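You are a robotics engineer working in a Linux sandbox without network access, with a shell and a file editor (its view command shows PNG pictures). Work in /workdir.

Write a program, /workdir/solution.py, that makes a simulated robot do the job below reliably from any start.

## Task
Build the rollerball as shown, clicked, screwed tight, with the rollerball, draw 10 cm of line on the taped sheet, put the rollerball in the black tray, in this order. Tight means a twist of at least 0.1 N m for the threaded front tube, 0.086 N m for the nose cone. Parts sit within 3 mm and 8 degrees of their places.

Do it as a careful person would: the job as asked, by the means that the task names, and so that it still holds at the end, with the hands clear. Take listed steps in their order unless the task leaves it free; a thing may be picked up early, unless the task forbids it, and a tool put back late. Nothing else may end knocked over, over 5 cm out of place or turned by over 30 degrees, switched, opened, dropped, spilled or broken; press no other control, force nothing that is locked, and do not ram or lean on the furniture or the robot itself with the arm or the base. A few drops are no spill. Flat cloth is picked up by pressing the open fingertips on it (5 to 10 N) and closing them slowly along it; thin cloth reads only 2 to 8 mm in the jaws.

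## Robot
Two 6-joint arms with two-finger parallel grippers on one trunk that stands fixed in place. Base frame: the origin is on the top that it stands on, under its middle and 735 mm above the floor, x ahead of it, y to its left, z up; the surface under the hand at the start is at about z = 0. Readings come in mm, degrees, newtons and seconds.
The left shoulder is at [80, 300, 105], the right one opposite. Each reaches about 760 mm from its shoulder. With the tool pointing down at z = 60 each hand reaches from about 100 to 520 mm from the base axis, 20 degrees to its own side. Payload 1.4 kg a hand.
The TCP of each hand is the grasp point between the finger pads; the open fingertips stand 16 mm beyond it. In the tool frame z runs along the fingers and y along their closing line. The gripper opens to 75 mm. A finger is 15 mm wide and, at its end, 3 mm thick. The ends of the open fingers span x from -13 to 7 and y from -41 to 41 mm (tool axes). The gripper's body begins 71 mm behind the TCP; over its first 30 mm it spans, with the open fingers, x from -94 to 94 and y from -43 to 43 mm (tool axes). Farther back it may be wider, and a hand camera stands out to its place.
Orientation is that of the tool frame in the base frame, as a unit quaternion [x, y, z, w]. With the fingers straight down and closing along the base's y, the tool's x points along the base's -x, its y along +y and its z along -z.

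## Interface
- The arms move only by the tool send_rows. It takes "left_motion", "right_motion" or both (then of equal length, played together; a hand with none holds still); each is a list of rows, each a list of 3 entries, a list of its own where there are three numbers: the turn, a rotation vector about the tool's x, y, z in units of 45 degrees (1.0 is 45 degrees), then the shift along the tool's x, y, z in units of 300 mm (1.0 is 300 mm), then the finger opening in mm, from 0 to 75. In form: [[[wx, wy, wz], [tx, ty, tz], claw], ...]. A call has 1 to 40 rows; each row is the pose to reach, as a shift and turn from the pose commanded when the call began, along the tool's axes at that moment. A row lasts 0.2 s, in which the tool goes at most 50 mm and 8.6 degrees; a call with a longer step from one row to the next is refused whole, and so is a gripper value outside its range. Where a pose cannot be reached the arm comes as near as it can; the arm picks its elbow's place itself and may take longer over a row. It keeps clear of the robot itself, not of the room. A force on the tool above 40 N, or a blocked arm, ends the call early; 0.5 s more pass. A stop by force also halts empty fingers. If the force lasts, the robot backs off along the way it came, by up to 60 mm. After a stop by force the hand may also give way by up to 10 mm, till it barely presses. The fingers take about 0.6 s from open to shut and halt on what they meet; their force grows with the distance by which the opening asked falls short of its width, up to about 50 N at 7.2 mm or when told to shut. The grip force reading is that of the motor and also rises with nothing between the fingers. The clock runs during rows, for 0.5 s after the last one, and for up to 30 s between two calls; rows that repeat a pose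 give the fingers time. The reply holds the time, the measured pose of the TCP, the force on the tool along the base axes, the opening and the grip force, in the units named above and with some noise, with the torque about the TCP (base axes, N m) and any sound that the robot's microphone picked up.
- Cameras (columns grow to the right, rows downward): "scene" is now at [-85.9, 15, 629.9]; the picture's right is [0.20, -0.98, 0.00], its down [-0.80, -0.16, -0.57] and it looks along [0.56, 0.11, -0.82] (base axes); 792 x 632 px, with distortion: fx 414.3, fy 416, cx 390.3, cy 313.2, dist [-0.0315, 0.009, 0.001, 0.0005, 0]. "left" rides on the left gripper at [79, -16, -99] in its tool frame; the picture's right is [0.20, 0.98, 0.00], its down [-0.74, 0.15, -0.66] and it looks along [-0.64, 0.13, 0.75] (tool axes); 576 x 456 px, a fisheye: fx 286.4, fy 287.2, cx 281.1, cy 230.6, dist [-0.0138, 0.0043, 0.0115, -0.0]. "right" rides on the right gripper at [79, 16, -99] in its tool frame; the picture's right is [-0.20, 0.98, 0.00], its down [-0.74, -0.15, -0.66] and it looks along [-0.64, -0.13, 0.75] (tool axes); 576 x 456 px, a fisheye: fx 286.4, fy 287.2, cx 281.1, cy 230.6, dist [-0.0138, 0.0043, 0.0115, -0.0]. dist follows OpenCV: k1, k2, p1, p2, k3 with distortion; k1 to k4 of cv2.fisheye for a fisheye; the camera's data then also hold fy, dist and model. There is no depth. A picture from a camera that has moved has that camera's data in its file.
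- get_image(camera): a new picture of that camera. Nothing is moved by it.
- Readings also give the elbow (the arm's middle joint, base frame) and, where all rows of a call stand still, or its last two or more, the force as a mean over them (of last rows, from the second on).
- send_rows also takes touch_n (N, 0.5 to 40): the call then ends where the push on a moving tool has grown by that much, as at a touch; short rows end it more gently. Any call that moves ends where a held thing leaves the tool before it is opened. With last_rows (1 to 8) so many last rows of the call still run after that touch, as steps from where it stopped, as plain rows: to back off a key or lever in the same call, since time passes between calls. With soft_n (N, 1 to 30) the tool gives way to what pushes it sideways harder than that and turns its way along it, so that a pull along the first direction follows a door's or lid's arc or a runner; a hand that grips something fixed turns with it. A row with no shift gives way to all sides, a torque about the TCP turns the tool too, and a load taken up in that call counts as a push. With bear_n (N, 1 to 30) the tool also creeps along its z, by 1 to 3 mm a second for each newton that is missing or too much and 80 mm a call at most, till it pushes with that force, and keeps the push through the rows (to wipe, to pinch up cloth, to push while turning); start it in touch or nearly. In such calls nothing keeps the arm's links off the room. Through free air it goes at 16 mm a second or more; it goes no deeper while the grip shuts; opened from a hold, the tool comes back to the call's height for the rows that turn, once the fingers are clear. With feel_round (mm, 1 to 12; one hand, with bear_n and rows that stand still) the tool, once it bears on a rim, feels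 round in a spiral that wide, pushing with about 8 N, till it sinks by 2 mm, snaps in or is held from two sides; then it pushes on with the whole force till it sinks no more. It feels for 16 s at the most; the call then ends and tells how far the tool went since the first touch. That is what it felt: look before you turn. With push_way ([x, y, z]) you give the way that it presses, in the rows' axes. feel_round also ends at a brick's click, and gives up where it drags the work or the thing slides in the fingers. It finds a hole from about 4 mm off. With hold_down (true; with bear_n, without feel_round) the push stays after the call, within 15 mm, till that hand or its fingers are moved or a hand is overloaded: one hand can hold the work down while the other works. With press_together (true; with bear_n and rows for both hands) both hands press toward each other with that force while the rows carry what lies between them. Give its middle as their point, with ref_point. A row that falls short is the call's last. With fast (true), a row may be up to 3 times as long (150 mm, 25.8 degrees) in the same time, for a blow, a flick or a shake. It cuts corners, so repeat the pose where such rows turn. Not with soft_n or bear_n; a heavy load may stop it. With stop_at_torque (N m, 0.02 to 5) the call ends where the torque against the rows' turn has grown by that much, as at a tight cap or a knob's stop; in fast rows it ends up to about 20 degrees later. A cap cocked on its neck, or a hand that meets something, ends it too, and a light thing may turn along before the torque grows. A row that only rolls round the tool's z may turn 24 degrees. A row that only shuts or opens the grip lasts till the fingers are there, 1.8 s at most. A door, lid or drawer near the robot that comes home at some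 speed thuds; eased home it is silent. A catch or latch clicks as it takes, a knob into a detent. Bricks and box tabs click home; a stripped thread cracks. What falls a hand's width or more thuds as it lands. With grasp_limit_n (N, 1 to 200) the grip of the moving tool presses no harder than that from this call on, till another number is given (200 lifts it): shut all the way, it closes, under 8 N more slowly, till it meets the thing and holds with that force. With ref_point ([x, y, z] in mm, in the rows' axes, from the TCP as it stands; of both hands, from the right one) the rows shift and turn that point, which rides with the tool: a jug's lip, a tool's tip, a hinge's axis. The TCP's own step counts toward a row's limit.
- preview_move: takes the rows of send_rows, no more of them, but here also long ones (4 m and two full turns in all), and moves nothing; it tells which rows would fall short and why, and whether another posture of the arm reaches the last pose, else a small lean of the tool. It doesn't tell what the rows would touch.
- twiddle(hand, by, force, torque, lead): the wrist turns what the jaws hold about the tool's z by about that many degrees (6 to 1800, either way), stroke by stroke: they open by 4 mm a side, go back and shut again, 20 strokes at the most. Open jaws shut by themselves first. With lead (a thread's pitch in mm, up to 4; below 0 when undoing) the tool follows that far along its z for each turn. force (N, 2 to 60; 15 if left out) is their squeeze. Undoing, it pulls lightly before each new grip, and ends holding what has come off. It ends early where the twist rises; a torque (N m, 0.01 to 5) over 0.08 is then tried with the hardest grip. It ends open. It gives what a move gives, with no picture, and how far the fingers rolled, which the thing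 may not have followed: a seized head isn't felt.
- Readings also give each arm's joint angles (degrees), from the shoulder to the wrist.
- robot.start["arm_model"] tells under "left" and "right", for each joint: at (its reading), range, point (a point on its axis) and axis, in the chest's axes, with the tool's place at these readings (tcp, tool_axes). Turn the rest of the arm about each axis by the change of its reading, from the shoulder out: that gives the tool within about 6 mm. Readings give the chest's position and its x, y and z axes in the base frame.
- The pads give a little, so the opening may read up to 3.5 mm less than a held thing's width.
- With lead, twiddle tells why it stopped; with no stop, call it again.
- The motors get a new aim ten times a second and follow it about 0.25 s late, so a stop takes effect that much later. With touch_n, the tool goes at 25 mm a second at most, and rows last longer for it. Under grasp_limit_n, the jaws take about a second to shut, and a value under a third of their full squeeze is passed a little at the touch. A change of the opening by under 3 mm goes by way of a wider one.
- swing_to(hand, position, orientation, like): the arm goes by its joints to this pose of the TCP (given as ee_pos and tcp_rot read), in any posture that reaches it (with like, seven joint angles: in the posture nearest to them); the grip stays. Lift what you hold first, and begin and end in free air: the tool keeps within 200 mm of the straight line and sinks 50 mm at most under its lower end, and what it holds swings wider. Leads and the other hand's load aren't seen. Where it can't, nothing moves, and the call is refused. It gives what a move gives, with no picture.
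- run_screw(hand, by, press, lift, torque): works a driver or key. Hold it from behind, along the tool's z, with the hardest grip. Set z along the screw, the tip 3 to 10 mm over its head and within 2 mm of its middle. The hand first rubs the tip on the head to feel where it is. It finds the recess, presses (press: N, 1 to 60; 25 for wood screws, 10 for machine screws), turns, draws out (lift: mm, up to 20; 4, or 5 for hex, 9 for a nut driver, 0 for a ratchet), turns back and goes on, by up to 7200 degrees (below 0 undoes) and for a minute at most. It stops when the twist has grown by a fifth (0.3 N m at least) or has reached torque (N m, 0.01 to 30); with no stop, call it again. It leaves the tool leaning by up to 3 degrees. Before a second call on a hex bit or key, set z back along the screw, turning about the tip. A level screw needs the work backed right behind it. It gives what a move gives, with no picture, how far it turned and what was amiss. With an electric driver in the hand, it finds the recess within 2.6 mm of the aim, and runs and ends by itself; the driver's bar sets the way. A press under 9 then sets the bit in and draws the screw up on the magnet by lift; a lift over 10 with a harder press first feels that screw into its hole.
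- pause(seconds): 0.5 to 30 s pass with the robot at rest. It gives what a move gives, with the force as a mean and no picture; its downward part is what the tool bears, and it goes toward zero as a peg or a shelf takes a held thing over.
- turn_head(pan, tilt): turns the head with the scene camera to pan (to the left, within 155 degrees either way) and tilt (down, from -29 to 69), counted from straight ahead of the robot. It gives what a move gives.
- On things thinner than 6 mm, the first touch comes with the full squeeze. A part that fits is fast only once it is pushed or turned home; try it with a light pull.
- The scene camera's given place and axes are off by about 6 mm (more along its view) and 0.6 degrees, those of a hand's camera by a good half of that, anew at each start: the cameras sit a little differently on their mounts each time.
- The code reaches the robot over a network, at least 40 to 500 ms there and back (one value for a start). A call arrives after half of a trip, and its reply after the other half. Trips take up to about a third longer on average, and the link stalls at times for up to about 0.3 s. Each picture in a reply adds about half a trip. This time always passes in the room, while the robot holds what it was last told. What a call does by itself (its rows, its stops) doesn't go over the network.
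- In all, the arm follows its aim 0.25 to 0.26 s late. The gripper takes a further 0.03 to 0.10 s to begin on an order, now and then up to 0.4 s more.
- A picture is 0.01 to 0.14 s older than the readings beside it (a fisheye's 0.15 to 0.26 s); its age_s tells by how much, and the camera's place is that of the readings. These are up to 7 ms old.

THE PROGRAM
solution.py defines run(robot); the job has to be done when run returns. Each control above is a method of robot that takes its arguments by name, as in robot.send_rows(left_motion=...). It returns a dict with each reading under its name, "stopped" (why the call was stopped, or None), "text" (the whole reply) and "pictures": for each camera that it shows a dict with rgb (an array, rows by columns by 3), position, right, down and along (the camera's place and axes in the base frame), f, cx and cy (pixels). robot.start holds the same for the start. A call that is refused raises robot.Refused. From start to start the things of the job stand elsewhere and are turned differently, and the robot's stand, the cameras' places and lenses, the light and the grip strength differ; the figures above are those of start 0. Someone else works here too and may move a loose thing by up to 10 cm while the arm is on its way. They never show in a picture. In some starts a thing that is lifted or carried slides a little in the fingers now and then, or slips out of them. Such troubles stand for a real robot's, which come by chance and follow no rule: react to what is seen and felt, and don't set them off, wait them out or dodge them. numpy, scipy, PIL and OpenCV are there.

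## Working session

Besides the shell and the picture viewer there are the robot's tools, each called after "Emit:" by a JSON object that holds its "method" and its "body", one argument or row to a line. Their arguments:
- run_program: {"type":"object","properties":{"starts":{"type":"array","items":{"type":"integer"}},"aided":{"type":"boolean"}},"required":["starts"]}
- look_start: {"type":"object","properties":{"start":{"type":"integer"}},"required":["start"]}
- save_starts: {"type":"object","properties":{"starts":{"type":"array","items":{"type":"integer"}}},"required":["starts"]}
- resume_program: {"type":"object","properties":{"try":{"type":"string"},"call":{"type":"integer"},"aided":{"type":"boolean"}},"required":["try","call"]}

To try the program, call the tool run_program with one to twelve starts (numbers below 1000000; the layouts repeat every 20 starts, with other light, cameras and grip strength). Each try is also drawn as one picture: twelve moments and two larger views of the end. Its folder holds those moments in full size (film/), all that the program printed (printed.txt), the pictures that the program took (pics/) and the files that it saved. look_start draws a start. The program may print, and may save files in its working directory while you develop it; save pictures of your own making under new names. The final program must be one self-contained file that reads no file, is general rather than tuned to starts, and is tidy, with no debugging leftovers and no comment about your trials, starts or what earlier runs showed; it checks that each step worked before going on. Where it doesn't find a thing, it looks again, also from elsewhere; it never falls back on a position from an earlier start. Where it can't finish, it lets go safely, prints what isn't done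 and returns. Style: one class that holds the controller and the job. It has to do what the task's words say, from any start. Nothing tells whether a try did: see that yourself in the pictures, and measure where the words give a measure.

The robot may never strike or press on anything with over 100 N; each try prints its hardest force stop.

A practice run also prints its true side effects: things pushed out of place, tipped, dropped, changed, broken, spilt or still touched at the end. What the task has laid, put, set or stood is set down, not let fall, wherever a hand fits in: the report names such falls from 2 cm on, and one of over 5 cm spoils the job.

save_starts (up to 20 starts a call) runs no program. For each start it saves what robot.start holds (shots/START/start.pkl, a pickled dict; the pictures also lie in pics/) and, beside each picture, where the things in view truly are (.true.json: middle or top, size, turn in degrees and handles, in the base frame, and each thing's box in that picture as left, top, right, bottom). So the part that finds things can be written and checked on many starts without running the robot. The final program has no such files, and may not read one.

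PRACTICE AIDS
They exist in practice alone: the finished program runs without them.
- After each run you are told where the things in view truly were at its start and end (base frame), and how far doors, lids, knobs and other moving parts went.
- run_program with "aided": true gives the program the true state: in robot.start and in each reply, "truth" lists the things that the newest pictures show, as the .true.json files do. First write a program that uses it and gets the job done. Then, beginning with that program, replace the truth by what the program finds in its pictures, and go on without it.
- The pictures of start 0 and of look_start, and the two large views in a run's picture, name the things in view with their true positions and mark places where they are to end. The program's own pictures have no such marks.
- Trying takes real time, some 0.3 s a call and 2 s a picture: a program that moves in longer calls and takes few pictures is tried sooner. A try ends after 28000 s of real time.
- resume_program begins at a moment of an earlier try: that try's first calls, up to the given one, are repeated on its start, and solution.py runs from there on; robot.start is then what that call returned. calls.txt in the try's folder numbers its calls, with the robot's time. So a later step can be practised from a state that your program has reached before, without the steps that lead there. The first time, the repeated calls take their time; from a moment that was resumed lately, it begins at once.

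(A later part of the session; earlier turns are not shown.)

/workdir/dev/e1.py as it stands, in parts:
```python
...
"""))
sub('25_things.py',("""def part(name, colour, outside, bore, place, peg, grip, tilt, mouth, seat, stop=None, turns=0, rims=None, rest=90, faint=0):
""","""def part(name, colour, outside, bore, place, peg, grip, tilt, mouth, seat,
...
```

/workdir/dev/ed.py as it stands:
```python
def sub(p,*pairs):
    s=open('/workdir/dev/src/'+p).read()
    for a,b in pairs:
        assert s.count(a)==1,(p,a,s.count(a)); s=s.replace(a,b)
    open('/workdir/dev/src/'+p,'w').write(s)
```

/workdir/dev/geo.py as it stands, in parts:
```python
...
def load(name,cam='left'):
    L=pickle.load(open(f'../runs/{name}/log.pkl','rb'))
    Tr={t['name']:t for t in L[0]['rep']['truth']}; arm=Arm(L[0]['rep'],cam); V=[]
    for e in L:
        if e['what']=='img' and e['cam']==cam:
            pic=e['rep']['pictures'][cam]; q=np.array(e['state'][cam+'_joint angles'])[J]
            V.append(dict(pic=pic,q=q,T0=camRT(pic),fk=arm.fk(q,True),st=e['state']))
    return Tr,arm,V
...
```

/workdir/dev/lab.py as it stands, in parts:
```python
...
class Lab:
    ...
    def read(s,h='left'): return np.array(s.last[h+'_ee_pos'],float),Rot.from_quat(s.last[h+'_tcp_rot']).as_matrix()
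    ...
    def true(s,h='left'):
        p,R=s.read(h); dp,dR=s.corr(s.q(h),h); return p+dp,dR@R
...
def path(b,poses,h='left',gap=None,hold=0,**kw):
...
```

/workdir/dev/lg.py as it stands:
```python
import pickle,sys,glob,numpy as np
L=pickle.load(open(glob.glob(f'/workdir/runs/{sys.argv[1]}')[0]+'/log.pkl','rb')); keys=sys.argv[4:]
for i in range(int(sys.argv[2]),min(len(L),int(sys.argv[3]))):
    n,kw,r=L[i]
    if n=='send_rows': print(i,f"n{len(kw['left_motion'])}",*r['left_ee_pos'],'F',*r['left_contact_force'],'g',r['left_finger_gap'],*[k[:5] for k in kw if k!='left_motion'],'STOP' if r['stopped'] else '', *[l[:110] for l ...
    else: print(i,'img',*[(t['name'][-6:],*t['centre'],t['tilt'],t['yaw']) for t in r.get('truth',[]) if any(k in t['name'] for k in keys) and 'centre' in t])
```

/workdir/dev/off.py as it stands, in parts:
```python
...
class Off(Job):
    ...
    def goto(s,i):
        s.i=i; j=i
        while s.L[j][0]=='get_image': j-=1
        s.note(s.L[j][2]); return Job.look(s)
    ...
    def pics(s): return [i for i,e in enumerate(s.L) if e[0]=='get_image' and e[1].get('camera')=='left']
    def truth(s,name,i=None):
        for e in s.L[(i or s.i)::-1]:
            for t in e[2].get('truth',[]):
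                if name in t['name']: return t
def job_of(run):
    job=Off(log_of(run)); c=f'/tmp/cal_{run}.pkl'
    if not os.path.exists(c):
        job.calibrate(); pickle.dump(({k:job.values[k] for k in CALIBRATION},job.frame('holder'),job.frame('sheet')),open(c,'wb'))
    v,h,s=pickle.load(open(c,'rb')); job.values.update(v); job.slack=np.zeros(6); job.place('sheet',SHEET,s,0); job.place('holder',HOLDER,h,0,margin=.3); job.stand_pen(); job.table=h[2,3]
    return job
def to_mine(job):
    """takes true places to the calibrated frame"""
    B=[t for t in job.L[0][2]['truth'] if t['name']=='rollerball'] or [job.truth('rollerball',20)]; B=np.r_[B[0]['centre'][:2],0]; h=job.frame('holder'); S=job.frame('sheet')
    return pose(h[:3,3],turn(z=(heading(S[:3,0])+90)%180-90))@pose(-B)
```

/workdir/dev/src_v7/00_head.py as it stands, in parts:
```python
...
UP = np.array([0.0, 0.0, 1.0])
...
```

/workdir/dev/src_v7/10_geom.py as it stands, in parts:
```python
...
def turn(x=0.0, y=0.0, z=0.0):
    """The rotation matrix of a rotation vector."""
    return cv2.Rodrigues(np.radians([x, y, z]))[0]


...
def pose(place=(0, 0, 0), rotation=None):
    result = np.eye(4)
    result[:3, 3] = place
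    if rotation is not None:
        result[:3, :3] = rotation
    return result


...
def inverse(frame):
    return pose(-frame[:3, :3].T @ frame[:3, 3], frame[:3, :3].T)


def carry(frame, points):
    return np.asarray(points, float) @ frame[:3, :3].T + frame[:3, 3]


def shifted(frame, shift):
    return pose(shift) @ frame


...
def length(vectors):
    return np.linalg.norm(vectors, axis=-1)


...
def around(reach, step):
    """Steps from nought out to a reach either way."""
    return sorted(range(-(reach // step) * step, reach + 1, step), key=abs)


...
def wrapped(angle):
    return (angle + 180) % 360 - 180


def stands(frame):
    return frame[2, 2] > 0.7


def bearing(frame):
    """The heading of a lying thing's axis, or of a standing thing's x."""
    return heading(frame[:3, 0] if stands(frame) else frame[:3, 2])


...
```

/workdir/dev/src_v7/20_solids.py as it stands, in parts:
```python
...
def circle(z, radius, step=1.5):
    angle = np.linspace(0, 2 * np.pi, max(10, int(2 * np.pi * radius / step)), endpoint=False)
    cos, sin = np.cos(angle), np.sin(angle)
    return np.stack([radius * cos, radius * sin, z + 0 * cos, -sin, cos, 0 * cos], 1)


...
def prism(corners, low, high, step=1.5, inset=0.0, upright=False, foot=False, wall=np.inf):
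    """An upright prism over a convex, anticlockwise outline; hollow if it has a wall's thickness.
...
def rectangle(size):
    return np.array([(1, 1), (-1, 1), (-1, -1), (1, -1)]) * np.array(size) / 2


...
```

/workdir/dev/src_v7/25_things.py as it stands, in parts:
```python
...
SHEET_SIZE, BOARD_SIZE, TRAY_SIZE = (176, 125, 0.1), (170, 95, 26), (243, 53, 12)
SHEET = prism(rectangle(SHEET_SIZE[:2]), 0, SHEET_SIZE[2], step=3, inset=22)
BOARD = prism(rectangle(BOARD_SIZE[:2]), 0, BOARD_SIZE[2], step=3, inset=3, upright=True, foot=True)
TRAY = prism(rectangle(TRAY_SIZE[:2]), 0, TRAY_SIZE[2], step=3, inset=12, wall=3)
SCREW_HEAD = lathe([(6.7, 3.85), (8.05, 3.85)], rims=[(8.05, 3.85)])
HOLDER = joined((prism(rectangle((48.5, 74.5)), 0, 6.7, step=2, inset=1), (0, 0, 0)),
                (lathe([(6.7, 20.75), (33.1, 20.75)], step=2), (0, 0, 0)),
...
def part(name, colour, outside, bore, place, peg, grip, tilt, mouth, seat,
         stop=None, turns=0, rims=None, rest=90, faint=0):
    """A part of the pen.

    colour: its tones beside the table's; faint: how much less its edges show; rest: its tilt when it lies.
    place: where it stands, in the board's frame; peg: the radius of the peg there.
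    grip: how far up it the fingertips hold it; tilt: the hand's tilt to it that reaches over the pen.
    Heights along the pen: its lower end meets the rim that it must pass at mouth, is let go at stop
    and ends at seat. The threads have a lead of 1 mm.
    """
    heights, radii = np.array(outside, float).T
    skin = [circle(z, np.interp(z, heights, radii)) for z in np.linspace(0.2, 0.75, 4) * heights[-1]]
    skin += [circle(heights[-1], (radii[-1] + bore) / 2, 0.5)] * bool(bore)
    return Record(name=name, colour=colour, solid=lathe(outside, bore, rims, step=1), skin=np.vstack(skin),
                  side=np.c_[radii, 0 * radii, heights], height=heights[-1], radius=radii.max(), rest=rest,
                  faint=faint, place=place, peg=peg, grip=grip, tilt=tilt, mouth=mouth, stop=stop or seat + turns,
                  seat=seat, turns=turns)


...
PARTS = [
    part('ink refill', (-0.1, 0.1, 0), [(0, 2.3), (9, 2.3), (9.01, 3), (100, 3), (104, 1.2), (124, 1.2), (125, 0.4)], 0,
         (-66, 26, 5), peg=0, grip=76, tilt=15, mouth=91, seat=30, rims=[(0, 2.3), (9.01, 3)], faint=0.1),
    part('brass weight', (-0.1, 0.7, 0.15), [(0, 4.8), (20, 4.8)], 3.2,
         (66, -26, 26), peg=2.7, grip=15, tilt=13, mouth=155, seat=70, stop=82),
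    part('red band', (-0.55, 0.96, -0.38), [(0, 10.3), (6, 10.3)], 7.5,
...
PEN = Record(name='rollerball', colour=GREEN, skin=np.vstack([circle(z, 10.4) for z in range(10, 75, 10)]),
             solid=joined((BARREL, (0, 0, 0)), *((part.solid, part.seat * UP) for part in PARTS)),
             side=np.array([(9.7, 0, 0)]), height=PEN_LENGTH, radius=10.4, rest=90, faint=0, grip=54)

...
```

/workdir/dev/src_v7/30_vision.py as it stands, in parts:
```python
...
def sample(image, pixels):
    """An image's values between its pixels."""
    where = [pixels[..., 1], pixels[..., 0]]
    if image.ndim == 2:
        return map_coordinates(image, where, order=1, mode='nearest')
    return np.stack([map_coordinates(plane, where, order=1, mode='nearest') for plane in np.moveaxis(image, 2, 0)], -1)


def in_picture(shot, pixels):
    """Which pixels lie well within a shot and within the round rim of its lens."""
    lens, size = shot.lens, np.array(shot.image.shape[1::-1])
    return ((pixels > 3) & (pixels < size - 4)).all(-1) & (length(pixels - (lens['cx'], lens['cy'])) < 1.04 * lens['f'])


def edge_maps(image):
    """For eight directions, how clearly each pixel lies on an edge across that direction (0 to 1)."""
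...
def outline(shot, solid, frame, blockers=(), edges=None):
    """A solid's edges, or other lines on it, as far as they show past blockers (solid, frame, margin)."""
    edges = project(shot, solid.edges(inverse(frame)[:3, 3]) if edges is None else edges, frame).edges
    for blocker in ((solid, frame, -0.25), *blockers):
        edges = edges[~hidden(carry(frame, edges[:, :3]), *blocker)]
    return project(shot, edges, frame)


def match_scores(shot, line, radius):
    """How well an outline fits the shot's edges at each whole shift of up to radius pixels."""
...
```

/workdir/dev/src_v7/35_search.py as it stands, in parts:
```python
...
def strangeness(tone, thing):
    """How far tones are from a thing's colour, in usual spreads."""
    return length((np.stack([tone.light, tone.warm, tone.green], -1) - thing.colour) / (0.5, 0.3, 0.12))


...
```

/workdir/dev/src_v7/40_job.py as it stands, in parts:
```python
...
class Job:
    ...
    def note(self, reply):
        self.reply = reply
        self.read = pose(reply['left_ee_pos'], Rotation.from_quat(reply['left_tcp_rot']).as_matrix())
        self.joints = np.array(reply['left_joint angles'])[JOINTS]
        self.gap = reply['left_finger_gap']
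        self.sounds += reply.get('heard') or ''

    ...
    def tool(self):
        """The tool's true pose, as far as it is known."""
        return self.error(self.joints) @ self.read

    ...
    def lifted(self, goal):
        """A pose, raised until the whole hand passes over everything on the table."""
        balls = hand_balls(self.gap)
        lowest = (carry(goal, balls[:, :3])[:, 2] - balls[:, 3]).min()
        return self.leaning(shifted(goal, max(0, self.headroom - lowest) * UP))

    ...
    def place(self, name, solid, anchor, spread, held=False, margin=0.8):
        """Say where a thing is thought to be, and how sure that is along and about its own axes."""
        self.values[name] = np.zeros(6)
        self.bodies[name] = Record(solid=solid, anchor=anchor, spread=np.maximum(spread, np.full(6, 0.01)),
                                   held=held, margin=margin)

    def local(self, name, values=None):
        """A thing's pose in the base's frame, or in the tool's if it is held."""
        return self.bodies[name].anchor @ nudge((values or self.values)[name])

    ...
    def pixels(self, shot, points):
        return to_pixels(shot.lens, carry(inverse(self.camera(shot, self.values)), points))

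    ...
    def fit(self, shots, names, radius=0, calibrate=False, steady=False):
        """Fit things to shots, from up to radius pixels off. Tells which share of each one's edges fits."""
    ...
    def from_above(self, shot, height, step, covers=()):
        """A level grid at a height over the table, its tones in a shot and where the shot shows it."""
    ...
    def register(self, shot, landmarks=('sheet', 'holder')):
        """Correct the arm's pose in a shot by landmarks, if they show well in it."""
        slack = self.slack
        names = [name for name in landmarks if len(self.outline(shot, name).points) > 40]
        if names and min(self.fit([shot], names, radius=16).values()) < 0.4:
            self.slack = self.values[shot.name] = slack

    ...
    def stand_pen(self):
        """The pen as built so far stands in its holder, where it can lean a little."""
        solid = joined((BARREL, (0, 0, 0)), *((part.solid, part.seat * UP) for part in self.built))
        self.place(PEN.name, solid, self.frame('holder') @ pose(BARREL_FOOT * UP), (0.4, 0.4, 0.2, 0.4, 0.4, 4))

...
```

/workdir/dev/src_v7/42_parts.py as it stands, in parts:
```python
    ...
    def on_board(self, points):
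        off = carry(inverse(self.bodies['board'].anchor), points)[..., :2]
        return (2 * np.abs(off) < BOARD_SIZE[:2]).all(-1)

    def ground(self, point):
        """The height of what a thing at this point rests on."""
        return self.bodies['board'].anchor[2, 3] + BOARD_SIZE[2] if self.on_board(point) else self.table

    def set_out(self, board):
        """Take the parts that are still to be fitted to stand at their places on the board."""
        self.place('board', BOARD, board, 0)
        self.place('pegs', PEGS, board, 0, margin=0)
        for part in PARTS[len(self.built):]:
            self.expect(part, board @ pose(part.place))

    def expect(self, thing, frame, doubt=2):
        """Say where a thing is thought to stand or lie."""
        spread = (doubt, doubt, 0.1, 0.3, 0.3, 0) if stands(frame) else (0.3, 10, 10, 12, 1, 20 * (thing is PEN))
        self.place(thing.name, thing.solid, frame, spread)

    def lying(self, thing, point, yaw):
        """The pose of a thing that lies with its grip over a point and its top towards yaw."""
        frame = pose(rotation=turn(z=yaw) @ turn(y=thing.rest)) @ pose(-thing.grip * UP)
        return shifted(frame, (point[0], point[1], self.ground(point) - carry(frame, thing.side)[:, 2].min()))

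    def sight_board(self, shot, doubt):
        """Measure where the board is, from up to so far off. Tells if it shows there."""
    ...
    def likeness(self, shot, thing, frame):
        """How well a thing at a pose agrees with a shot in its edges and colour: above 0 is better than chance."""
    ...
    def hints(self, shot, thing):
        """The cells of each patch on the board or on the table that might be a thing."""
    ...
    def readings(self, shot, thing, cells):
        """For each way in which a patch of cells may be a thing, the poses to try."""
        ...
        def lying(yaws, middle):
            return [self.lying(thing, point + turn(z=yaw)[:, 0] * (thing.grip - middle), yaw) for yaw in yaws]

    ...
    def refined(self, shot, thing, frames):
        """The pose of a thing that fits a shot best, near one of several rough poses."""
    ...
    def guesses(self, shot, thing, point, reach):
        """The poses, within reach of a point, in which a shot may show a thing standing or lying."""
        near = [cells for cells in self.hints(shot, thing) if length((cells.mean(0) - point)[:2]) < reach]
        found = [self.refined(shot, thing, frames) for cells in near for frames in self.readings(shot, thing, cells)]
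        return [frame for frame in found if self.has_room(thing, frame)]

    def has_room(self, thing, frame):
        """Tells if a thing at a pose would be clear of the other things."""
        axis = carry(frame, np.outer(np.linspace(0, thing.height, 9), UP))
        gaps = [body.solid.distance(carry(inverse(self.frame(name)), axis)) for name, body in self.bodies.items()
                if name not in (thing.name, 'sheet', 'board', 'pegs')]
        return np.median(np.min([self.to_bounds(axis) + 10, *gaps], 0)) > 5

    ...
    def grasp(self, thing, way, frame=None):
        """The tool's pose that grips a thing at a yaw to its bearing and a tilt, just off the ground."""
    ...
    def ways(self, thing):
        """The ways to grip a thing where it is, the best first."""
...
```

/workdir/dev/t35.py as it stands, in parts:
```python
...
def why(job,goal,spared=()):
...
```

View /workdir/v/a.png

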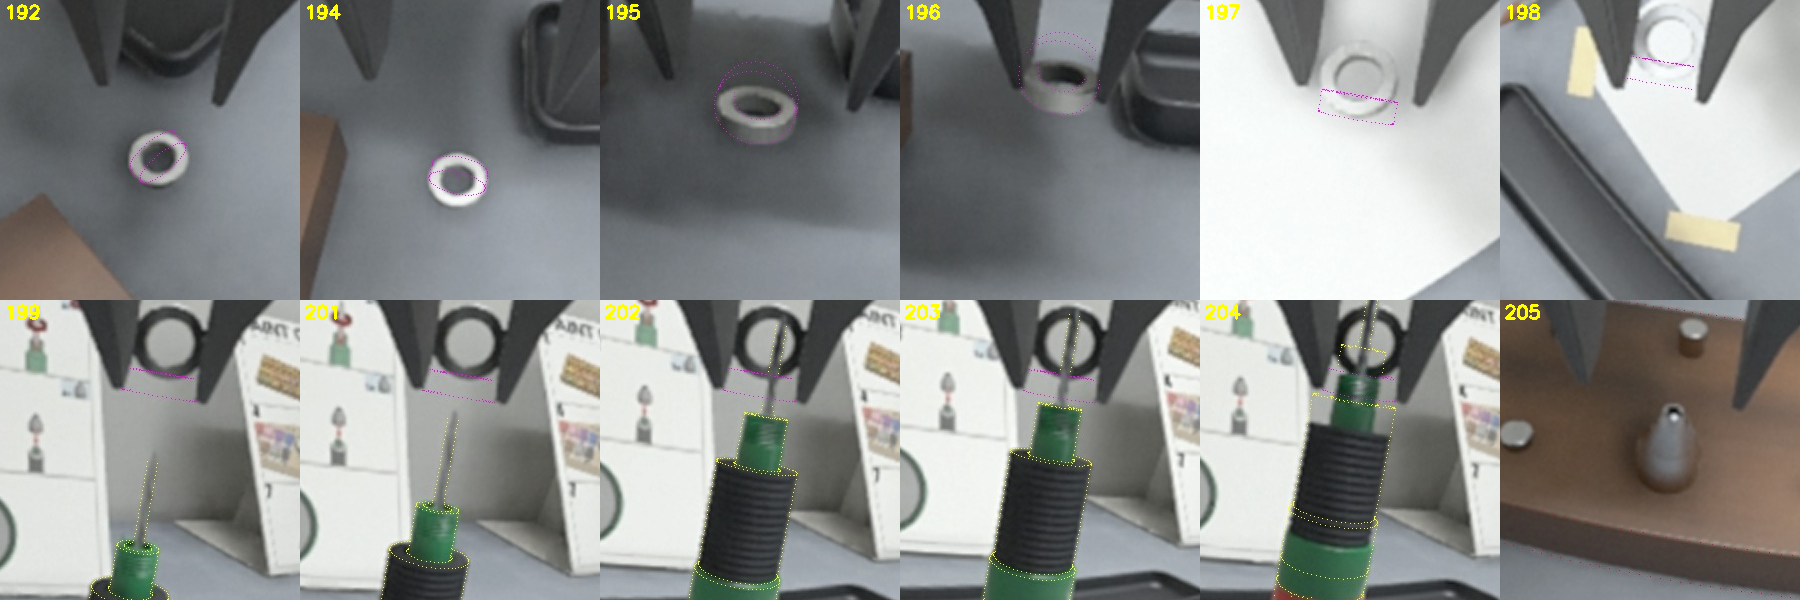

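```bash
cd /workdir/dev; cat >> off.py <<'EOF'
def staged(run,built):
    """job with board, tray and pen as they were with so many parts built"""
    job=job_of(run); M=to_mine(job); P=job.pics(); b=job.truth('board',P[11]); job.built=PARTS[:built]; job.stand_pen()
    job.set_out(pose((*carry(M,b['centre'])[:2],job.table),turn(z=b['yaw']))); job.sight_board(job.goto(P[11]),20)
    t=job.truth('tray',len(job.L)-1); job.place('tray',TRAY,pose((*carry(M,t.get('top',t.get('centre')))[:2],job.table),turn(z=t['yaw'])),0)
    return job,M
def show(job,shots,names=(),k=1.0,marks=()):
    ims=[]
    for s in shots:
        im=cv2.resize(np.uint8(255*(s.image[...,::-1]/255)**.8),None,fx=k,fy=k,interpolation=cv2.INTER_CUBIC)
        for n in names:
            for u in job.outline(s,n).pixels: im[tuple(np.int32((u[::-1]+.5)*k))]=(255,0,255)
        for m in marks: cv2.circle(im,tuple(np.int32((job.pixels(s,np.array(m,float))+.5)*k)),int(22*k),(0,255,255),1)
        ims.append(im[::-1,::-1])
    n=max(1,1800//ims[0].shape[1])
    while len(ims)%n and len(ims)>n: ims.append(ims[0]*0)
    cv2.imwrite('/workdir/v/a.png',np.vstack([np.hstack(ims[i:i+n]) for i in range(0,len(ims),n)]))
EOF
cat > t46.py <<'EOF'
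from off import *
job,M=staged('039_start817',5); t=PARTS[5]; P=[i for i in job.pics() if 328<i<345]; print(P); shots=[]
spot=np.array([368,212,3.])
for i in P:
    s=job.goto(i); job.register(s); shots.append(s)
    covers=set(job.bodies)-{t.name,'sheet'}
    grid,tone,shown=job.from_above(s,6,1.5,covers); near=length(grid[...,:2]-spot[:2])<8
    print(i,'shown',shown[near].mean(),'tone',[np.percentile(x[near],[20,80]) for x in (tone.light,tone.warm,tone.green)],'strange',np.median(strangeness(tone,t)[near]))
    for c in job.hints(s,t):
        if length(c.mean(0)[:2]-spot[:2])<40: print('  hint',c.mean(0),len(c),len(job.readings(s,t,c)))
    print('  ',[(f[:3,3].round().tolist(),stands(f),round(job.likeness(s,t,f),2)) for f in job.guesses(s,t,spot,22)])
    f=job.refined(s,t,[pose(spot*[1,1,0])]); print('   standing',f[:3,3],job.likeness(s,t,f),job.has_room(t,f))
show(job,shots[-3:],['tray','board'],marks=[spot])
EOF
timeout 500 python3 t46.py
```

```text
[330, 332, 334, 336, 339, 343]
330 shown 1.0 tone [array([-0.61,  0.21]), array([0.05, 0.1 ]), array([0.01, 0.01])] strange 0.8683224707390576
  hint [370.1  210.86   5.82] 119 2
   [([372.0, 212.0, 9.0], np.False_, np.float64(0.44)), ([371.0, 211.0, -0.0], np.True_, np.float64(0.58))]
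   standing [370.56 210.72   0.  ] 0.5782927572727203 True
332 shown 1.0 tone [array([-0.42,  0.29]), array([0.05, 0.09]), array([0.01, 0.01])] strange 0.5324298499315117
  hint [369.9  210.56   5.82] 126 2
   [([364.0, 210.0, 9.0], np.False_, np.float64(0.5)), ([371.0, 211.0, -0.0], np.True_, np.float64(0.48))]
   standing [370.5  210.65  -0.  ] 0.48481249809265137 True
334 shown 1.0 tone [array([-0.37,  0.44]), array([0.03, 0.08]), array([-0.  ,  0.01])] strange 0.3874763076210865
  hint [370.1  210.3    5.82] 125 2
   [([372.0, 211.0, 9.0], np.False_, np.float64(0.39)), ([371.0, 210.0, -0.0], np.True_, np.float64(0.5))]
   standing [370.61 210.43   0.  ] 0.5020447969436646 True
336 shown 1.0 tone [array([-0.35,  0.5 ]), array([0.02, 0.09]), array([0.  , 0.01])] strange 0.5999749571136008
  hint [346.29 236.84   5.82] 128 2
  hint [370.16 209.69   5.82] 125 2
   [([372.0, 210.0, 9.0], np.False_, np.float64(0.2)), ([371.0, 210.0, -0.0], np.True_, np.float64(0.6))]
   standing [370.62 209.89   0.  ] 0.5953527390956879 True
339 shown 1.0 tone [array([-0.98,  0.16]), array([0.03, 0.11]), array([0.01, 0.02])] strange 1.5324556884016145
  hint [367.14 219.89   5.82] 467 0
   []
   standing [371.35 210.85   0.02] 0.4354493319988251 True
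343 shown 1.0 tone [array([-0.32,  0.6 ]), array([0.01, 0.09]), array([0.  , 0.01])] strange 0.7493211302947449
   []
   standing [370.9  210.41   0.01] 0.4958389699459076 True
```

```bash
cd /workdir/dev; cat > t47.py <<'EOF'
from off import *
import sys
run,built,a,b=sys.argv[1],*map(int,sys.argv[2:5])
job,M=staged(run,built); t=(PARTS+[PEN])[built]; P=[i for i in job.pics() if a<i<b]; shots=[]
tr=job.truth(t.name.split()[-1],P[-1]); spot=carry(M,tr['centre']); print(P,spot,tr['tilt'],tr['yaw'])
ims=[]
for i in P:
    s=job.goto(i); job.register(s,['board'] if job.on_board(spot) and len(sys.argv)>5 else ['sheet','holder']); u=job.pixels(s,spot)
    if not in_picture(s,u): continue
    hs=[(c.mean(0).round().tolist(),len(c)) for c in job.hints(s,t) if length(c.mean(0)[:2]-spot[:2])<20+t.height/4]
    print(i,hs,[(f[:3,3].round().tolist(),'S' if stands(f) else round(bearing(f)),round(float(job.likeness(s,t,f)),2)) for f in job.guesses(s,t,spot,20+t.height/4)])
    w=40+t.height//2; im=cv2.getRectSubPix(np.uint8(255*(s.image[...,::-1]/255)**.8),(2*int(w),)*2,tuple(map(float,u)))[::-1,::-1]
    im=cv2.resize(im,(300,300),interpolation=cv2.INTER_CUBIC); cv2.putText(im,str(i),(4,18),0,.6,(0,255,255),2); ims.append(im)
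ims=ims[:12]
while len(ims)%6: ims.append(ims[0]*0)
cv2.imwrite('/workdir/v/a.png',np.vstack([np.hstack(ims[i:i+6]) for i in range(0,len(ims),6)]))
EOF
timeout 550 python3 t47.py 039_start806 6 284 330 b| cut -c1-260; grep confirm ../runs/039_start806/out.txt | cut -c1-200
```

```text
[289, 293, 296, 298, 300, 302, 304, 307, 311, 315, 319, 322, 324, 326, 328] [286.14 337.03  33.24] 107 136.0
289 [([297.0, 335.0, 32.0], 592), ([275.0, 360.0, 6.0], 412)] []
293 [] []
298 [] []
302 [([283.0, 337.0, 32.0], 177)] [([276.0, 348.0, 11.0], -58, -0.08), ([284.0, 338.0, 21.0], 'S', 0.05)]
304 [([281.0, 336.0, 32.0], 151), ([263.0, 333.0, 6.0], 19)] [([285.0, 331.0, 30.0], 88, 0.2), ([289.0, 347.0, 21.0], 'S', 0.0), ([278.0, 332.0, 7.0], 78, 0.03), ([276.0, 345.0, 0.0], 'S', -0.18)]
315 [([287.0, 333.0, 32.0], 84)] [([284.0, 336.0, 29.0], 24, 0.08), ([289.0, 337.0, 21.0], 'S', 0.07)]
319 [([284.0, 312.0, 32.0], 1146)] []
  confirm  cone c 293 2 [(282.0, 303.0, 24.0, 'S', -0.02)]
  confirm  cone c 311 2 [(525.0, 352.0, 15.0, -78, 0.01), (525.0, 349.0, 14.0, -70, -0.01)]
  confirm  cone c 319 2 [(327.0, 211.0, 10.0, 152, -0.01), (326.0, 213.0, 10.0, 150, -0.01), (318.0, 223.0, 7.0, -160, -0.03)]
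  confirm  cone c 335 2 [(377.0, 324.0, 15.0, 37, 0.05), (371.0, 324.0, 16.0, 40, 0.04), (400.0, 360.0, 12.0, -117, -0.0)]
  confirm  cone c 344 2 [(381.0, 32.0, 9.0, 124, -0.08), (384.0, 24.0, 12.0, 121, -0.1)]
  confirm  cone c 358 2 [(197.0, -77.0, 9.0, 45, -0.03), (194.0, -78.0, 10.0, 44, -0.04)]
  confirm  cone c 367 2 [(335.0, 273.0, 0.0, 'S', -0.0), (337.0, 253.0, 0.0, 'S', -0.01), (372.0, 276.0, 12.0, -147, -0.09)]
  confirm  cone c 377 2 [(282.0, 303.0, 24.0, 'S', -0.01)]
  confirm  cone c 393 2 [(283.0, 335.0, 31.0, 3, -0.02), (284.0, 342.0, 31.0, 8, -0.04)]
  confirm  cone c 402 2 [(395.0, 348.0, 9.0, 37, -0.08), (395.0, 348.0, 9.0, 37, -0.09)]
  confirm  cone c 418 2 [(324.0, 28.0, 15.0, 161, 0.05), (286.0, 47.0, 0.0, 'S', -0.01), (274.0, 50.0, 0.0, 'S', -0.03)]
  confirm  cone c 434 2 [(282.0, 303.0, 24.0, 'S', -0.01)]
  confirm  cone c 447 2 [(281.0, 303.0, 23.0, 'S', -0.0)]
  confirm  cone c 461 2 [(280.0, 303.0, 23.0, 'S', -0.02)]
  confirm  cone c 474 2 [(280.0, 304.0, 23.0, 'S', -0.01)]
```

View /workdir/v/a.png

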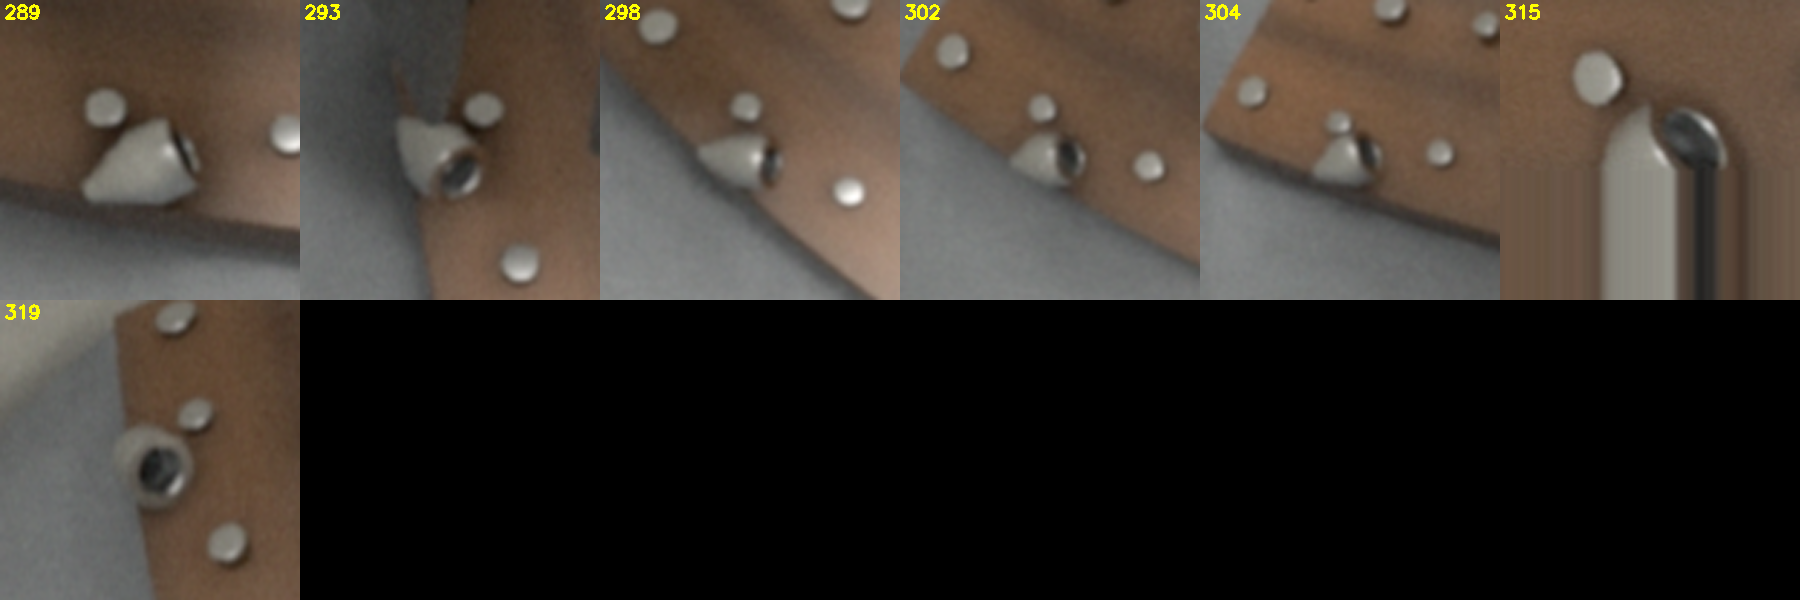

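```bash
cd /workdir/dev; python3 lg.py 039_start818 66 104 refill | cut -c1-100; cat t35.py
```

```text
66 n2 240.8 291.6 47.1 F -1.0 -0.5 0.0 g 27.9 
67 n2 240.1 292.8 22.0 F 0.4 0.5 1.5 g 27.9 
68 img ('refill', 252.0, 296.0, 3.0, 90, -59.0)
69 n2 242.5 294.3 20.1 F -2.4 -0.1 0.1 g 27.9 
70 n2 242.3 294.5 20.5 F 0.2 -0.2 -0.7 g 27.9 
71 n2 244.0 293.4 21.4 F -0.5 0.5 -0.1 g 27.9 
72 n2 243.1 293.8 20.2 F 1.1 -0.5 1.1 g 27.9 
73 n2 243.7 293.9 18.1 F 0.4 -0.5 0.3 g 27.9 touch 
74 n2 242.7 293.4 17.6 F 1.2 1.1 0.8 g 27.9 touch STOP
75 n3 242.5 293.4 17.6 F 0.6 0.2 -0.5 g 4.6 grasp 
76 n4 243.3 293.7 41.8 F 0.1 0.3 -1.8 g 4.6 
77 img ('refill', 252.0, 298.0, 28.0, 89, -61.0)
78 n7 241.3 293.8 193.7 F -0.5 0.3 -2.2 g 4.6 
79 n8 297.8 96.0 190.7 F -1.6 0.7 -1.2 g 4.6 
80 n5 300.6 93.1 75.8 F -0.6 -0.7 0.3 g 4.6 
81 n3 300.3 94.6 46.1 F 0.2 -0.4 0.5 g 4.6 touch 
82 n2 301.6 94.5 19.2 F 0.8 0.0 0.9 g 4.6 touch STOP
83 n3 301.6 94.5 19.2 F 0.7 -0.6 0.9 g 12.8 grasp 
84 n2 300.5 94.6 43.6 F -0.7 1.2 -1.6 g 12.8 
85 n7 302.2 97.1 193.6 F -1.3 -0.4 -1.4 g 12.8 
86 n23 270.5 120.5 187.3 F 0.2 0.2 0.6 g 27.7 
87 n23 301.7 109.0 190.9 F 1.5 -1.3 1.4 g 27.7 
88 n5 305.2 97.0 192.5 F 2.2 -1.8 0.8 g 27.7 
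89 n5 307.2 96.1 79.6 F 0.1 -0.7 1.7 g 27.7 
90 img ('refill', 307.0, 97.0, 3.0, 90, -39.0)
91 n7 304.8 88.2 46.7 F 1.6 -3.5 -0.3 g 27.7 
92 n2 305.7 89.5 33.7 F -3.9 0.8 20.6 g 27.5 
93 img ('refill', 307.0, 97.0, 3.0, 90, -39.0)
94 n2 305.9 91.4 29.0 F -6.7 0.5 29.9 g 27.3 
95 n3 306.5 91.2 29.1 F -6.2 1.0 29.1 g 27.3 grasp 
96 n7 309.3 92.0 172.4 F 0.9 -3.3 1.4 g 27.7 
97 n2 309.9 91.1 198.1 F -0.7 1.9 -0.7 g 27.7 
98 n7 305.3 91.2 190.4 F 1.3 -2.1 1.1 g 27.7 
99 n5 306.6 91.3 76.7 F 0.2 -0.8 0.4 g 27.7 
100 img ('refill', 307.0, 97.0, 3.0, 90, -39.0)
101 n7 304.6 87.8 47.0 F 0.1 2.3 0.0 g 27.7 
102 n2 306.7 89.2 32.8 F -2.3 -1.3 18.8 g 27.5 
103 img ('refill', 307.0, 97.0, 3.0, 90, -39.0)
from off import *
def why(job,goal,spared=()):
    joints=job.posture(goal)
    if joints is None: return 'unreach'
    tool, axes, (foot, shoulder, elbow, _, wrist, _) = forward(job.arm, joints); camera = carry(tool, job.mount[:3, 3])
    r=dict(upper=length(np.linspace(shoulder, elbow, 30) - camera).min() - 74,foot=length(foot + 40 * UP - camera) - 84,wr=length((carry(tool, WRIST) - foot)[:2]) - 112)
    balls = hand_balls(job.opening); motor = [wrist + 54 * axes[4] + side * axes[3] for side in (-17, 17)]
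    points = np.vstack([carry(goal, balls[:, :3]), carry(job.error(joints), [*motor,wrist, elbow])]); radii = np.r_[balls[:, 3], 13,13,36,76]
    G={'table':points[:,2]-job.table,'bounds':job.to_bounds(points),**{n:b.solid.distance(carry(inverse(job.local(n)), points)) for n,b in job.bodies.items() if not b.held and n not in spared}}
    for n,g in G.items(): k=(g-radii).argmin(); r[n+f'.r{radii[k]:.0f}']=(g-radii)[k]
    return {k:round(float(v),1) for k,v in r.items() if v<4},joints.round(),elbow.round()
if __name__=='__main__':
  for run in sys.argv[1:]:
    job=job_of(run); P=job.pics(); M=to_mine(job); b=job.truth('board',P[11]); job.built=list(PARTS); job.stand_pen(); job.set_out(pose((*carry(M,b['centre'])[:2],job.table),turn(z=b['yaw'])))
    job.opening=42.8; job.gap=30; t=PEN; print(run,job.frame('holder')[:3,3],heading(job.frame('holder')[:3,0]),job.values['offsets'],job.azimuth(job.frame('holder')[:3,3]))
    for yaw in range(0,360,60):
      if abs(wrapped(bearing(job.frame(t.name))+yaw-job.azimuth(job.frame('holder')[:3,3])))<130:
       for tilt in (55,45):
        w=(yaw,tilt); g=job.grasp(t,w); h=shifted(g,(t.height-t.grip+15)*UP)
        print(round(wrapped(bearing(job.frame(t.name))+yaw)),tilt,why(job,g,[t.name]),why(job,job.lifted(h),[t.name]),job.lifted(h)[2,3].round(),h[2,3].round())
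```

```bash
cd /workdir/dev; cat > t48.py <<'EOF'
from t35 import *
job,M=staged('039_start818',0); job.note(job.L[94][2]); job.opening=28; T=job.tool(); print(T[:3,3],T[:3,2],job.L[94][2]['left_moment'],job.L[94][2]['left_contact_force'],why(job,T))
print(carry(T,[(6.5,0,15),(-4.4,0,16),(-50,0,-33),(-90,0,-66),(-94,0,-71)]))
job,M=staged('039_start807',3); t=PARTS[3]; job.gap=30; job.opening=2*t.radius+22
job.expect(t,job.lying(t,np.array([244,380,0])-20*turn(z=-68)[:,0],-68))
for w in job.ways(t):
    g=job.grasp(t,w); print(w,why(job,g,[t.name]),'|',why(job,job.lifted(shifted(job.grasp(t,(w[0],0)),60*UP)),[t.name])[0])
print(job.arm.limits)
EOF
timeout 500 python3 t48.py | cut -c1-250
```

```text
[308.67  83.81  25.05] [ 0.36  0.47 -0.8 ] [-3.21, 1.29, -0.74] [-6.7, 0.5, 29.9] ({}, array([ 63.,  33., 100.,  67., 123., -63.]), array([135., 154., 326.]))
[[317.46  94.9   16.86]
 [312.24  88.62   9.57]
 [271.05  37.3   21.82]
 [238.55  -3.02  24.53]
 [234.69  -7.85  26.17]]
(0, -35) ({'table.r1': 1.0, 'board.r5': -9.7, 'pegs.r20': -5.8, 'nose cone.r5': -8.0}, array([  7.,  10., 135.,  53., 119., -58.]), array([124., 292., 365.])) | {'bounds.r23': -37.7}
(0, -30) ({'table.r1': 1.1, 'board.r5': -3.6, 'pegs.r5': -3.0, 'nose cone.r5': -7.3}, array([  5.,   6., 136.,  52., 116., -62.]), array([105., 296., 368.])) | {'bounds.r23': -37.7}
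(0, -24) ({'table.r1': 1.3, 'bounds.r23': 1.3, 'board.r5': 1.7, 'pegs.r5': 1.5, 'nose cone.r5': -2.9}, array([  2.,   1., 137.,  51., 111., -67.]), array([ 84., 299., 369.])) | {'bounds.r23': -37.7}
(0, 0) ({'table.r1': 2.8, 'bounds.r23': -45.3}, array([-16., -10., 138.,  51.,  89., -87.]), array([ 33., 292., 365.])) | {'bounds.r23': -37.7}
(180, 0) ({'table.r1': 2.8, 'bounds.r13': -85.4}, array([-41.,  -8., 136.,  51.,  89.,  69.]), array([ 47., 289., 366.])) | {'bounds.r13': -74.1}
(0, 15) ({'table.r1': 1.4, 'bounds.r23': -68.5}, array([ -30.,  -10.,  137.,   54.,   74., -100.]), array([ 36., 287., 365.])) | {'bounds.r23': -37.7}
(180, 15) ({'table.r1': 1.4, 'bounds.r5': -40.2}, array([-28., -12., 138.,  51., 104.,  81.]), array([ 31., 285., 364.])) | {'bounds.r13': -74.1}
(0, -15) ({'table.r1': 1.7, 'bounds.r23': -17.2}, array([ -4.,  -5., 138.,  50., 104., -74.]), array([ 58., 300., 368.])) | {'bounds.r23': -37.7}
(180, -15) ({'table.r1': 1.7, 'bounds.r13': -134.1}, array([-51.,   0., 134.,  53.,  76.,  58.]), array([ 73., 317., 369.])) | {'bounds.r13': -74.1}
(0, 30) ({'table.r1': 0.5, 'bounds.r13': -89.4}, array([ -42.,   -4.,  134.,   61.,   61., -115.]), array([ 61., 301., 368.])) | {'bounds.r23': -37.7}
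(180, 30) ({'table.r1': 0.5, 'bounds.r5': -14.9}, array([-15.,  -9., 137.,  54., 119.,  96.]), array([ 40., 295., 366.])) | {'bounds.r13': -74.1}
[[-148.  173.]
 [ -88.  118.]
 [   2.  175.]
 [ -88.   88.]
 [   2.  178.]
 [-118.  118.]]
```

```bash
cd /workdir/dev; cat > mkset.py <<'EOF'
"""collect pairs of close shots of lost things -> /tmp/set.pkl"""
from off import *
import re
NAMES={t.name:t for t in PARTS+[PEN]}; out=[]
for d in sorted(glob.glob('/workdir/runs/039_*')+glob.glob('/workdir/runs/038_start71[38]')):
    run=os.path.basename(d); txt=open(d+'/out.txt').read(); C=re.findall(r"confirm +(\S+) c (\d+) (\d) \[\(([-\d.]+), ([-\d.]+), ([-\d.]+), (\S+), ([-\d.]+)",txt)
    if not C: continue
    job=job_of(run); M=to_mine(job); P=job.pics(); seen=[]
    for n,c,k,x,y,z,b,sc in C:
        t=[t for t in NAMES.values() if t.name.endswith(n)][0]; built=(PARTS+[PEN]).index(t); idx=[i for i in P if i<=int(c)][-int(k):]
        tr=job.truth(t.name.split()[-1],idx[-1]); true=carry(M,tr['centre']); f=np.array([x,y,z],float)
        spot=f+(UP if b=="'S'" else turn(z=float(b))[:,0])*t.height/2
        pos=length((spot-true)[:2])<22+t.height/4 and abs(spot[2]-true[2])<25
        key=(n,pos,tuple((spot[:2]/25).round()))
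        if seen.count(key)>=2: continue
        seen.append(key); out.append(Record(run=run,built=built,idx=idx,true=true,tilt=tr['tilt'],yaw=tr['yaw'],spot=spot,pos=pos,old=(b,float(sc))))
pickle.dump(out,open('/tmp/set.pkl','wb'))
for e in out:
    if e.pos: print(e.run[-3:],e.built,e.idx,e.true.round(),e.tilt,wrapped(e.yaw-90),e.spot.round(),e.old)
print(sum(not e.pos for e in out),'negatives',[sum(e.built==b and not e.pos for e in out) for b in range(8)])
EOF
timeout 570 python3 mkset.py
```

```text
713 6 [286, 290] [282. 226.   7.] 106 -137.0 [283. 226.   8.] ('-138', 0.16)
713 6 [339, 343] [231. -41.  13.] 0 -146.0 [231. -41.  12.] ("'S'", 0.13)
718 5 [254, 258] [313. 400.  29.] 0 -179.0 [296. 406.  24.] ("'S'", -0.23)
718 5 [272, 276] [313. 400.  29.] 0 -179.0 [311. 402.  24.] ("'S'", 0.46)
800 0 [59, 63] [302. 272.  29.] 65 141.0 [293. 279.  27.] ('132', 0.11)
800 0 [80, 84] [302. 272.  29.] 65 141.0 [294. 279.  27.] ('131', 0.11)
801 2 [102, 104] [373. 440.  29.] 0 179.0 [369. 444.  23.] ("'S'", 0.31)
801 3 [165, 169] [433. 192.  18.] 111 -118.0 [436. 192.  11.] ('-83', -0.03)
801 3 [206, 210] [433. 192.  18.] 111 -118.0 [434. 206.  10.] ('-81', -0.22)
803 2 [103, 106] [314. 404.  29.] 0 133.0 [295. 412.  27.] ("'S'", -0.37)
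803 2 [119, 123] [314. 404.  29.] 0 133.0 [311. 406.  27.] ("'S'", 0.3)
803 4 [259, 263] [372. 129.  10.] 90 128.0 [372. 129.   9.] ('-52', 0.29)
805 2 [126, 130] [183. 266.   3.] 0 -136.0 [182. 267.   3.] ("'S'", 0.27)
806 6 [389, 393] [286. 337.  33.] 107 46.0 [295. 336.  31.] ('3', -0.02)
807 3 [150, 154] [249. 376.   9.] 98 117.0 [249. 378.  10.] ('-68', 0.1)
814 2 [104, 108] [232. 406.  29.] 0 -167.0 [226. 408.  26.] ("'S'", 0.35)
814 6 [306, 310] [252. 321.  39.] 0 -174.0 [247. 322.  36.] ("'S'", 0.34)
815 0 [55, 59] [336. 301.   3.] 90 156.0 [336. 302.   3.] ('156', 0.38)
817 1 [78, 82] [302. 264.  36.] 0 -178.0 [301. 266.  34.] ("'S'", 0.23)
817 2 [149, 153] [318. 296.  29.] 0 167.0 [317. 299.  26.] ("'S'", 0.32)
817 5 [339, 343] [371. 211.   3.] 180 -12.0 [370. 212.   9.] ('-2', 0.13)
818 0 [57, 61] [265. 294.   3.] 90 -149.0 [266. 297.   3.] ('-151', 0.31)
819 1 [87, 91] [237. 400.  37.] 0 154.0 [238. 402.  35.] ("'S'", 0.15)
819 5 [315, 319] [264. 450.  36.] 90 175.0 [264. 451.  33.] ('-4', 0.31)
25 negatives [6, 0, 0, 0, 0, 3, 16, 0]
```

```bash
cd /workdir/dev; cat > e2.py <<'EOF'
from ed import sub
sub('42_parts.py',
("""    def ground(self, point):
        \"\"\"The height of what a thing at this point rests on.\"\"\"
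        return self.bodies['board'].anchor[2, 3] + BOARD_SIZE[2] if self.on_board(point) else self.table
""","""    def ground(self, points):
        \"\"\"The height of what a thing at these points rests on: the table, the board, the tray or the holder.\"\"\"
        heights = np.full(points.shape[:-1], self.table)
        for name, size, height in SUPPORTS:
            if name in self.bodies:
                frame = self.local(name)
                over = (2 * np.abs(carry(inverse(frame), points)[..., :2]) < size[:2]).all(-1)
                heights[over] = frame[2, 3] + height
        return heights
"""),
("""        frame = pose(rotation=turn(z=yaw) @ turn(y=thing.rest)) @ pose(-thing.grip * UP)
        return shifted(frame, (point[0], point[1], self.ground(point) - carry(frame, thing.side)[:, 2].min()))
""","""        frames = []
        for slope in around(32, 2) if thing.height > 4 * thing.radius else [0]:
            frame = pose((*point[:2], 0), turn(z=yaw) @ turn(y=thing.rest + slope)) @ pose(-thing.grip * UP)
            under = carry(frame, thing.side)
            frames.append(shifted(frame, (self.ground(under) - under[:, 2]).max() * UP))
        return min(frames, key=lambda frame: carry(frame, thing.centre)[2])
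"""))
sub('25_things.py',
("""SHEET = prism""","""PLATE_SIZE = (48.5, 74.5, 6.7)
SUPPORTS = [('tray', TRAY_SIZE, TRAY_SIZE[2]), ('tray', (235, 45), 4),
            ('holder', PLATE_SIZE, PLATE_SIZE[2]), ('board', BOARD_SIZE, BOARD_SIZE[2])]
SHEET = prism"""),
("prism(rectangle((48.5, 74.5)), 0, 6.7, step=2, inset=1)","prism(rectangle(PLATE_SIZE[:2]), 0, PLATE_SIZE[2], step=2, inset=1)"),
("""    skin = [circle(z,""","""    along = np.linspace(0, heights[-1], int(heights[-1]) + 1)
    skin = [circle(z,"""),
("""side=np.c_[radii, 0 * radii, heights], height""","""side=np.c_[np.interp(along, heights, radii), 0 * along, along], centre=0.47 * heights[-1] * UP,
                  height"""),
("side=np.array([(9.7, 0, 0)]),","side=np.array([(9.7, 0, z) for z in range(133)]), centre=66 * UP,\n            "))
EOF
python3 e2.py; cat > t49.py <<'EOF'
from off import *
import sys,time
S=pickle.load(open('/tmp/set.pkl','rb')); rng=np.random.default_rng(0)
def discount(job,shot,thing):
    shot.maps=np.pad(edge_maps(shot.image), ((0, 0), (80, 80), (80, 80)))
    mask=np.ones(shot.maps.shape[1:],np.uint8); job.bodies.pop(thing.name,None)
    for name in job.bodies:
        line=job.outline(shot,name)
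        for pixel,normal in zip(line.pixels+80,line.normals):
            d=normal[::-1]*[4,-4]; cv2.line(mask,np.int32((pixel-d).round()),np.int32((pixel+d).round()),0,3)
    shot.maps=shot.maps*np.where(mask,1,DISC).astype(np.float32)
def resting(job,thing,point,yaws):
    frames=[job.lying(thing,point+turn(z=yaw)[:,0]*(thing.grip-thing.centre[2]),yaw) for yaw in yaws]
    return frames+[pose((*point[:2],job.ground(point)))]*(thing.height<60)
def slid(job,shots,thing,frame,reach):
    shifts=np.array(list(product(around(reach,1),around(reach,1),[0]))); spot=carry(frame,thing.centre); total=0
    job.expect(thing,frame)
    for shot in shots:
        scores=cv2.dilate(match_scores(shot,job.outline(shot,thing.name),70),np.ones((SL,SL)))
        total=total+sample(scores,job.pixels(shot,spot+shifts)-job.pixels(shot,spot)+70)
    return total.max()/len(shots),shifts[total.argmax()]
def locate(job,shots,thing,spot):
    found=[]
    step=10 if thing.height<60 else 3
    for frame in resting(job,thing,spot,range(0,360,step)):
        sc,sh=slid(job,shots,thing,frame,16); found.append((sc,shifted(frame,sh)))
    found.sort(key=lambda f:-f[0]); out=[]
    for sc,frame in found[:4]+[f for f in found[4:] if stands(f[1])]:
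        if not stands(frame): frame=job.lying(thing,carry(frame,thing.grip*UP),bearing(frame))
        job.expect(thing,frame); 
        if FIT: job.fit(shots,[thing.name],radius=3,steady=True)
        frame=job.frame(thing.name); out.append((np.mean([job.likeness(s,thing,frame) for s in shots]),sc,frame))
    return sorted(out,key=lambda f:-f[0])
DISC,SL,FIT=eval(sys.argv[1]); which=sys.argv[2]
for e in S:
    if e.pos!=(which=='p'): continue
    job,M=staged(e.run,e.built); t=(PARTS+[PEN])[e.built]; shots=[]
    for i in e.idx:
        s=job.goto(i); job.register(s,['board'] if job.on_board(e.spot) else ['sheet','holder']); job.from_above(s,0,3); shots.append(s)
    for s in shots: discount(job,s,t)
    t0=time.time(); R=locate(job,shots,t,e.true+np.r_[rng.uniform(-6,6,2),0] if e.pos else e.spot); l,sc,f=R[0]
    sym=t.name.split()[-1] in('weight','band','sleeve','ring'); st=e.tilt<20 or e.tilt>160
    d=wrapped(bearing(f)-e.yaw+90); d=min(abs(d),180-abs(d)) if sym else abs(d); err=length((carry(f,t.height/2*UP)-e.true)[:2])
    ok=stands(f)==st and (st or d<15) and err<9
    print(e.run[-3:],t.name[-4:],'OK ' if ok else '-- ',f'l {l:.2f} e {sc:.2f} err {err:.0f}','S' if stands(f) else f'd{d:.0f} tilt {np.degrees(np.arccos(f[2,2])):.0f}/{e.tilt}','old',e.old[1],'| next',[('S' if stands(g) else round(bearing(g)),round(float(l),2)) for l,_,g in R[1:]],f'{time.time()-t0:.0f}s',flush=True)
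EOF
(timeout 570 python3 t49.py "0.2,3,1" p > /tmp/o1 2>&1 & timeout 570 python3 t49.py "1,3,1" p > /tmp/o2 2>&1; wait); cut -c1-150 /tmp/o1; cut -c1-50 /tmp/o2 | grep -e "--"
```

```text
Traceback (most recent call last):
  File "/workdir/dev/t49.py", line 41, in <module>
    t0=time.time(); R=locate(job,shots,t,e.true+np.r_[rng.uniform(-6,6,2),0] if e.pos else e.spot); l,sc,f=R[0]
                      ~~~~~~^^^^^^^^^^^^^^^^^^^^^^^^^^^^^^^^^^^^^^^^^^^^^^^^^^^^^^^^^^^^^^^^^^^^^^
  File "/workdir/dev/t49.py", line 25, in locate
    for frame in resting(job,thing,spot,range(0,360,step)):
                 ~~~~~~~^^^^^^^^^^^^^^^^^^^^^^^^^^^^^^^^^^
  File "/workdir/dev/t49.py", line 14, in resting
    return frames+[pose((*point[:2],job.ground(point)))]*(thing.height<60)
                  ~~~~~~~~~~~~~~~~~~~~~~~~~~~~~~~~~~~~~~^^~~~~~~~~~~~~~~~~
TypeError: can't multiply sequence by non-int of type 'numpy.bool'
```

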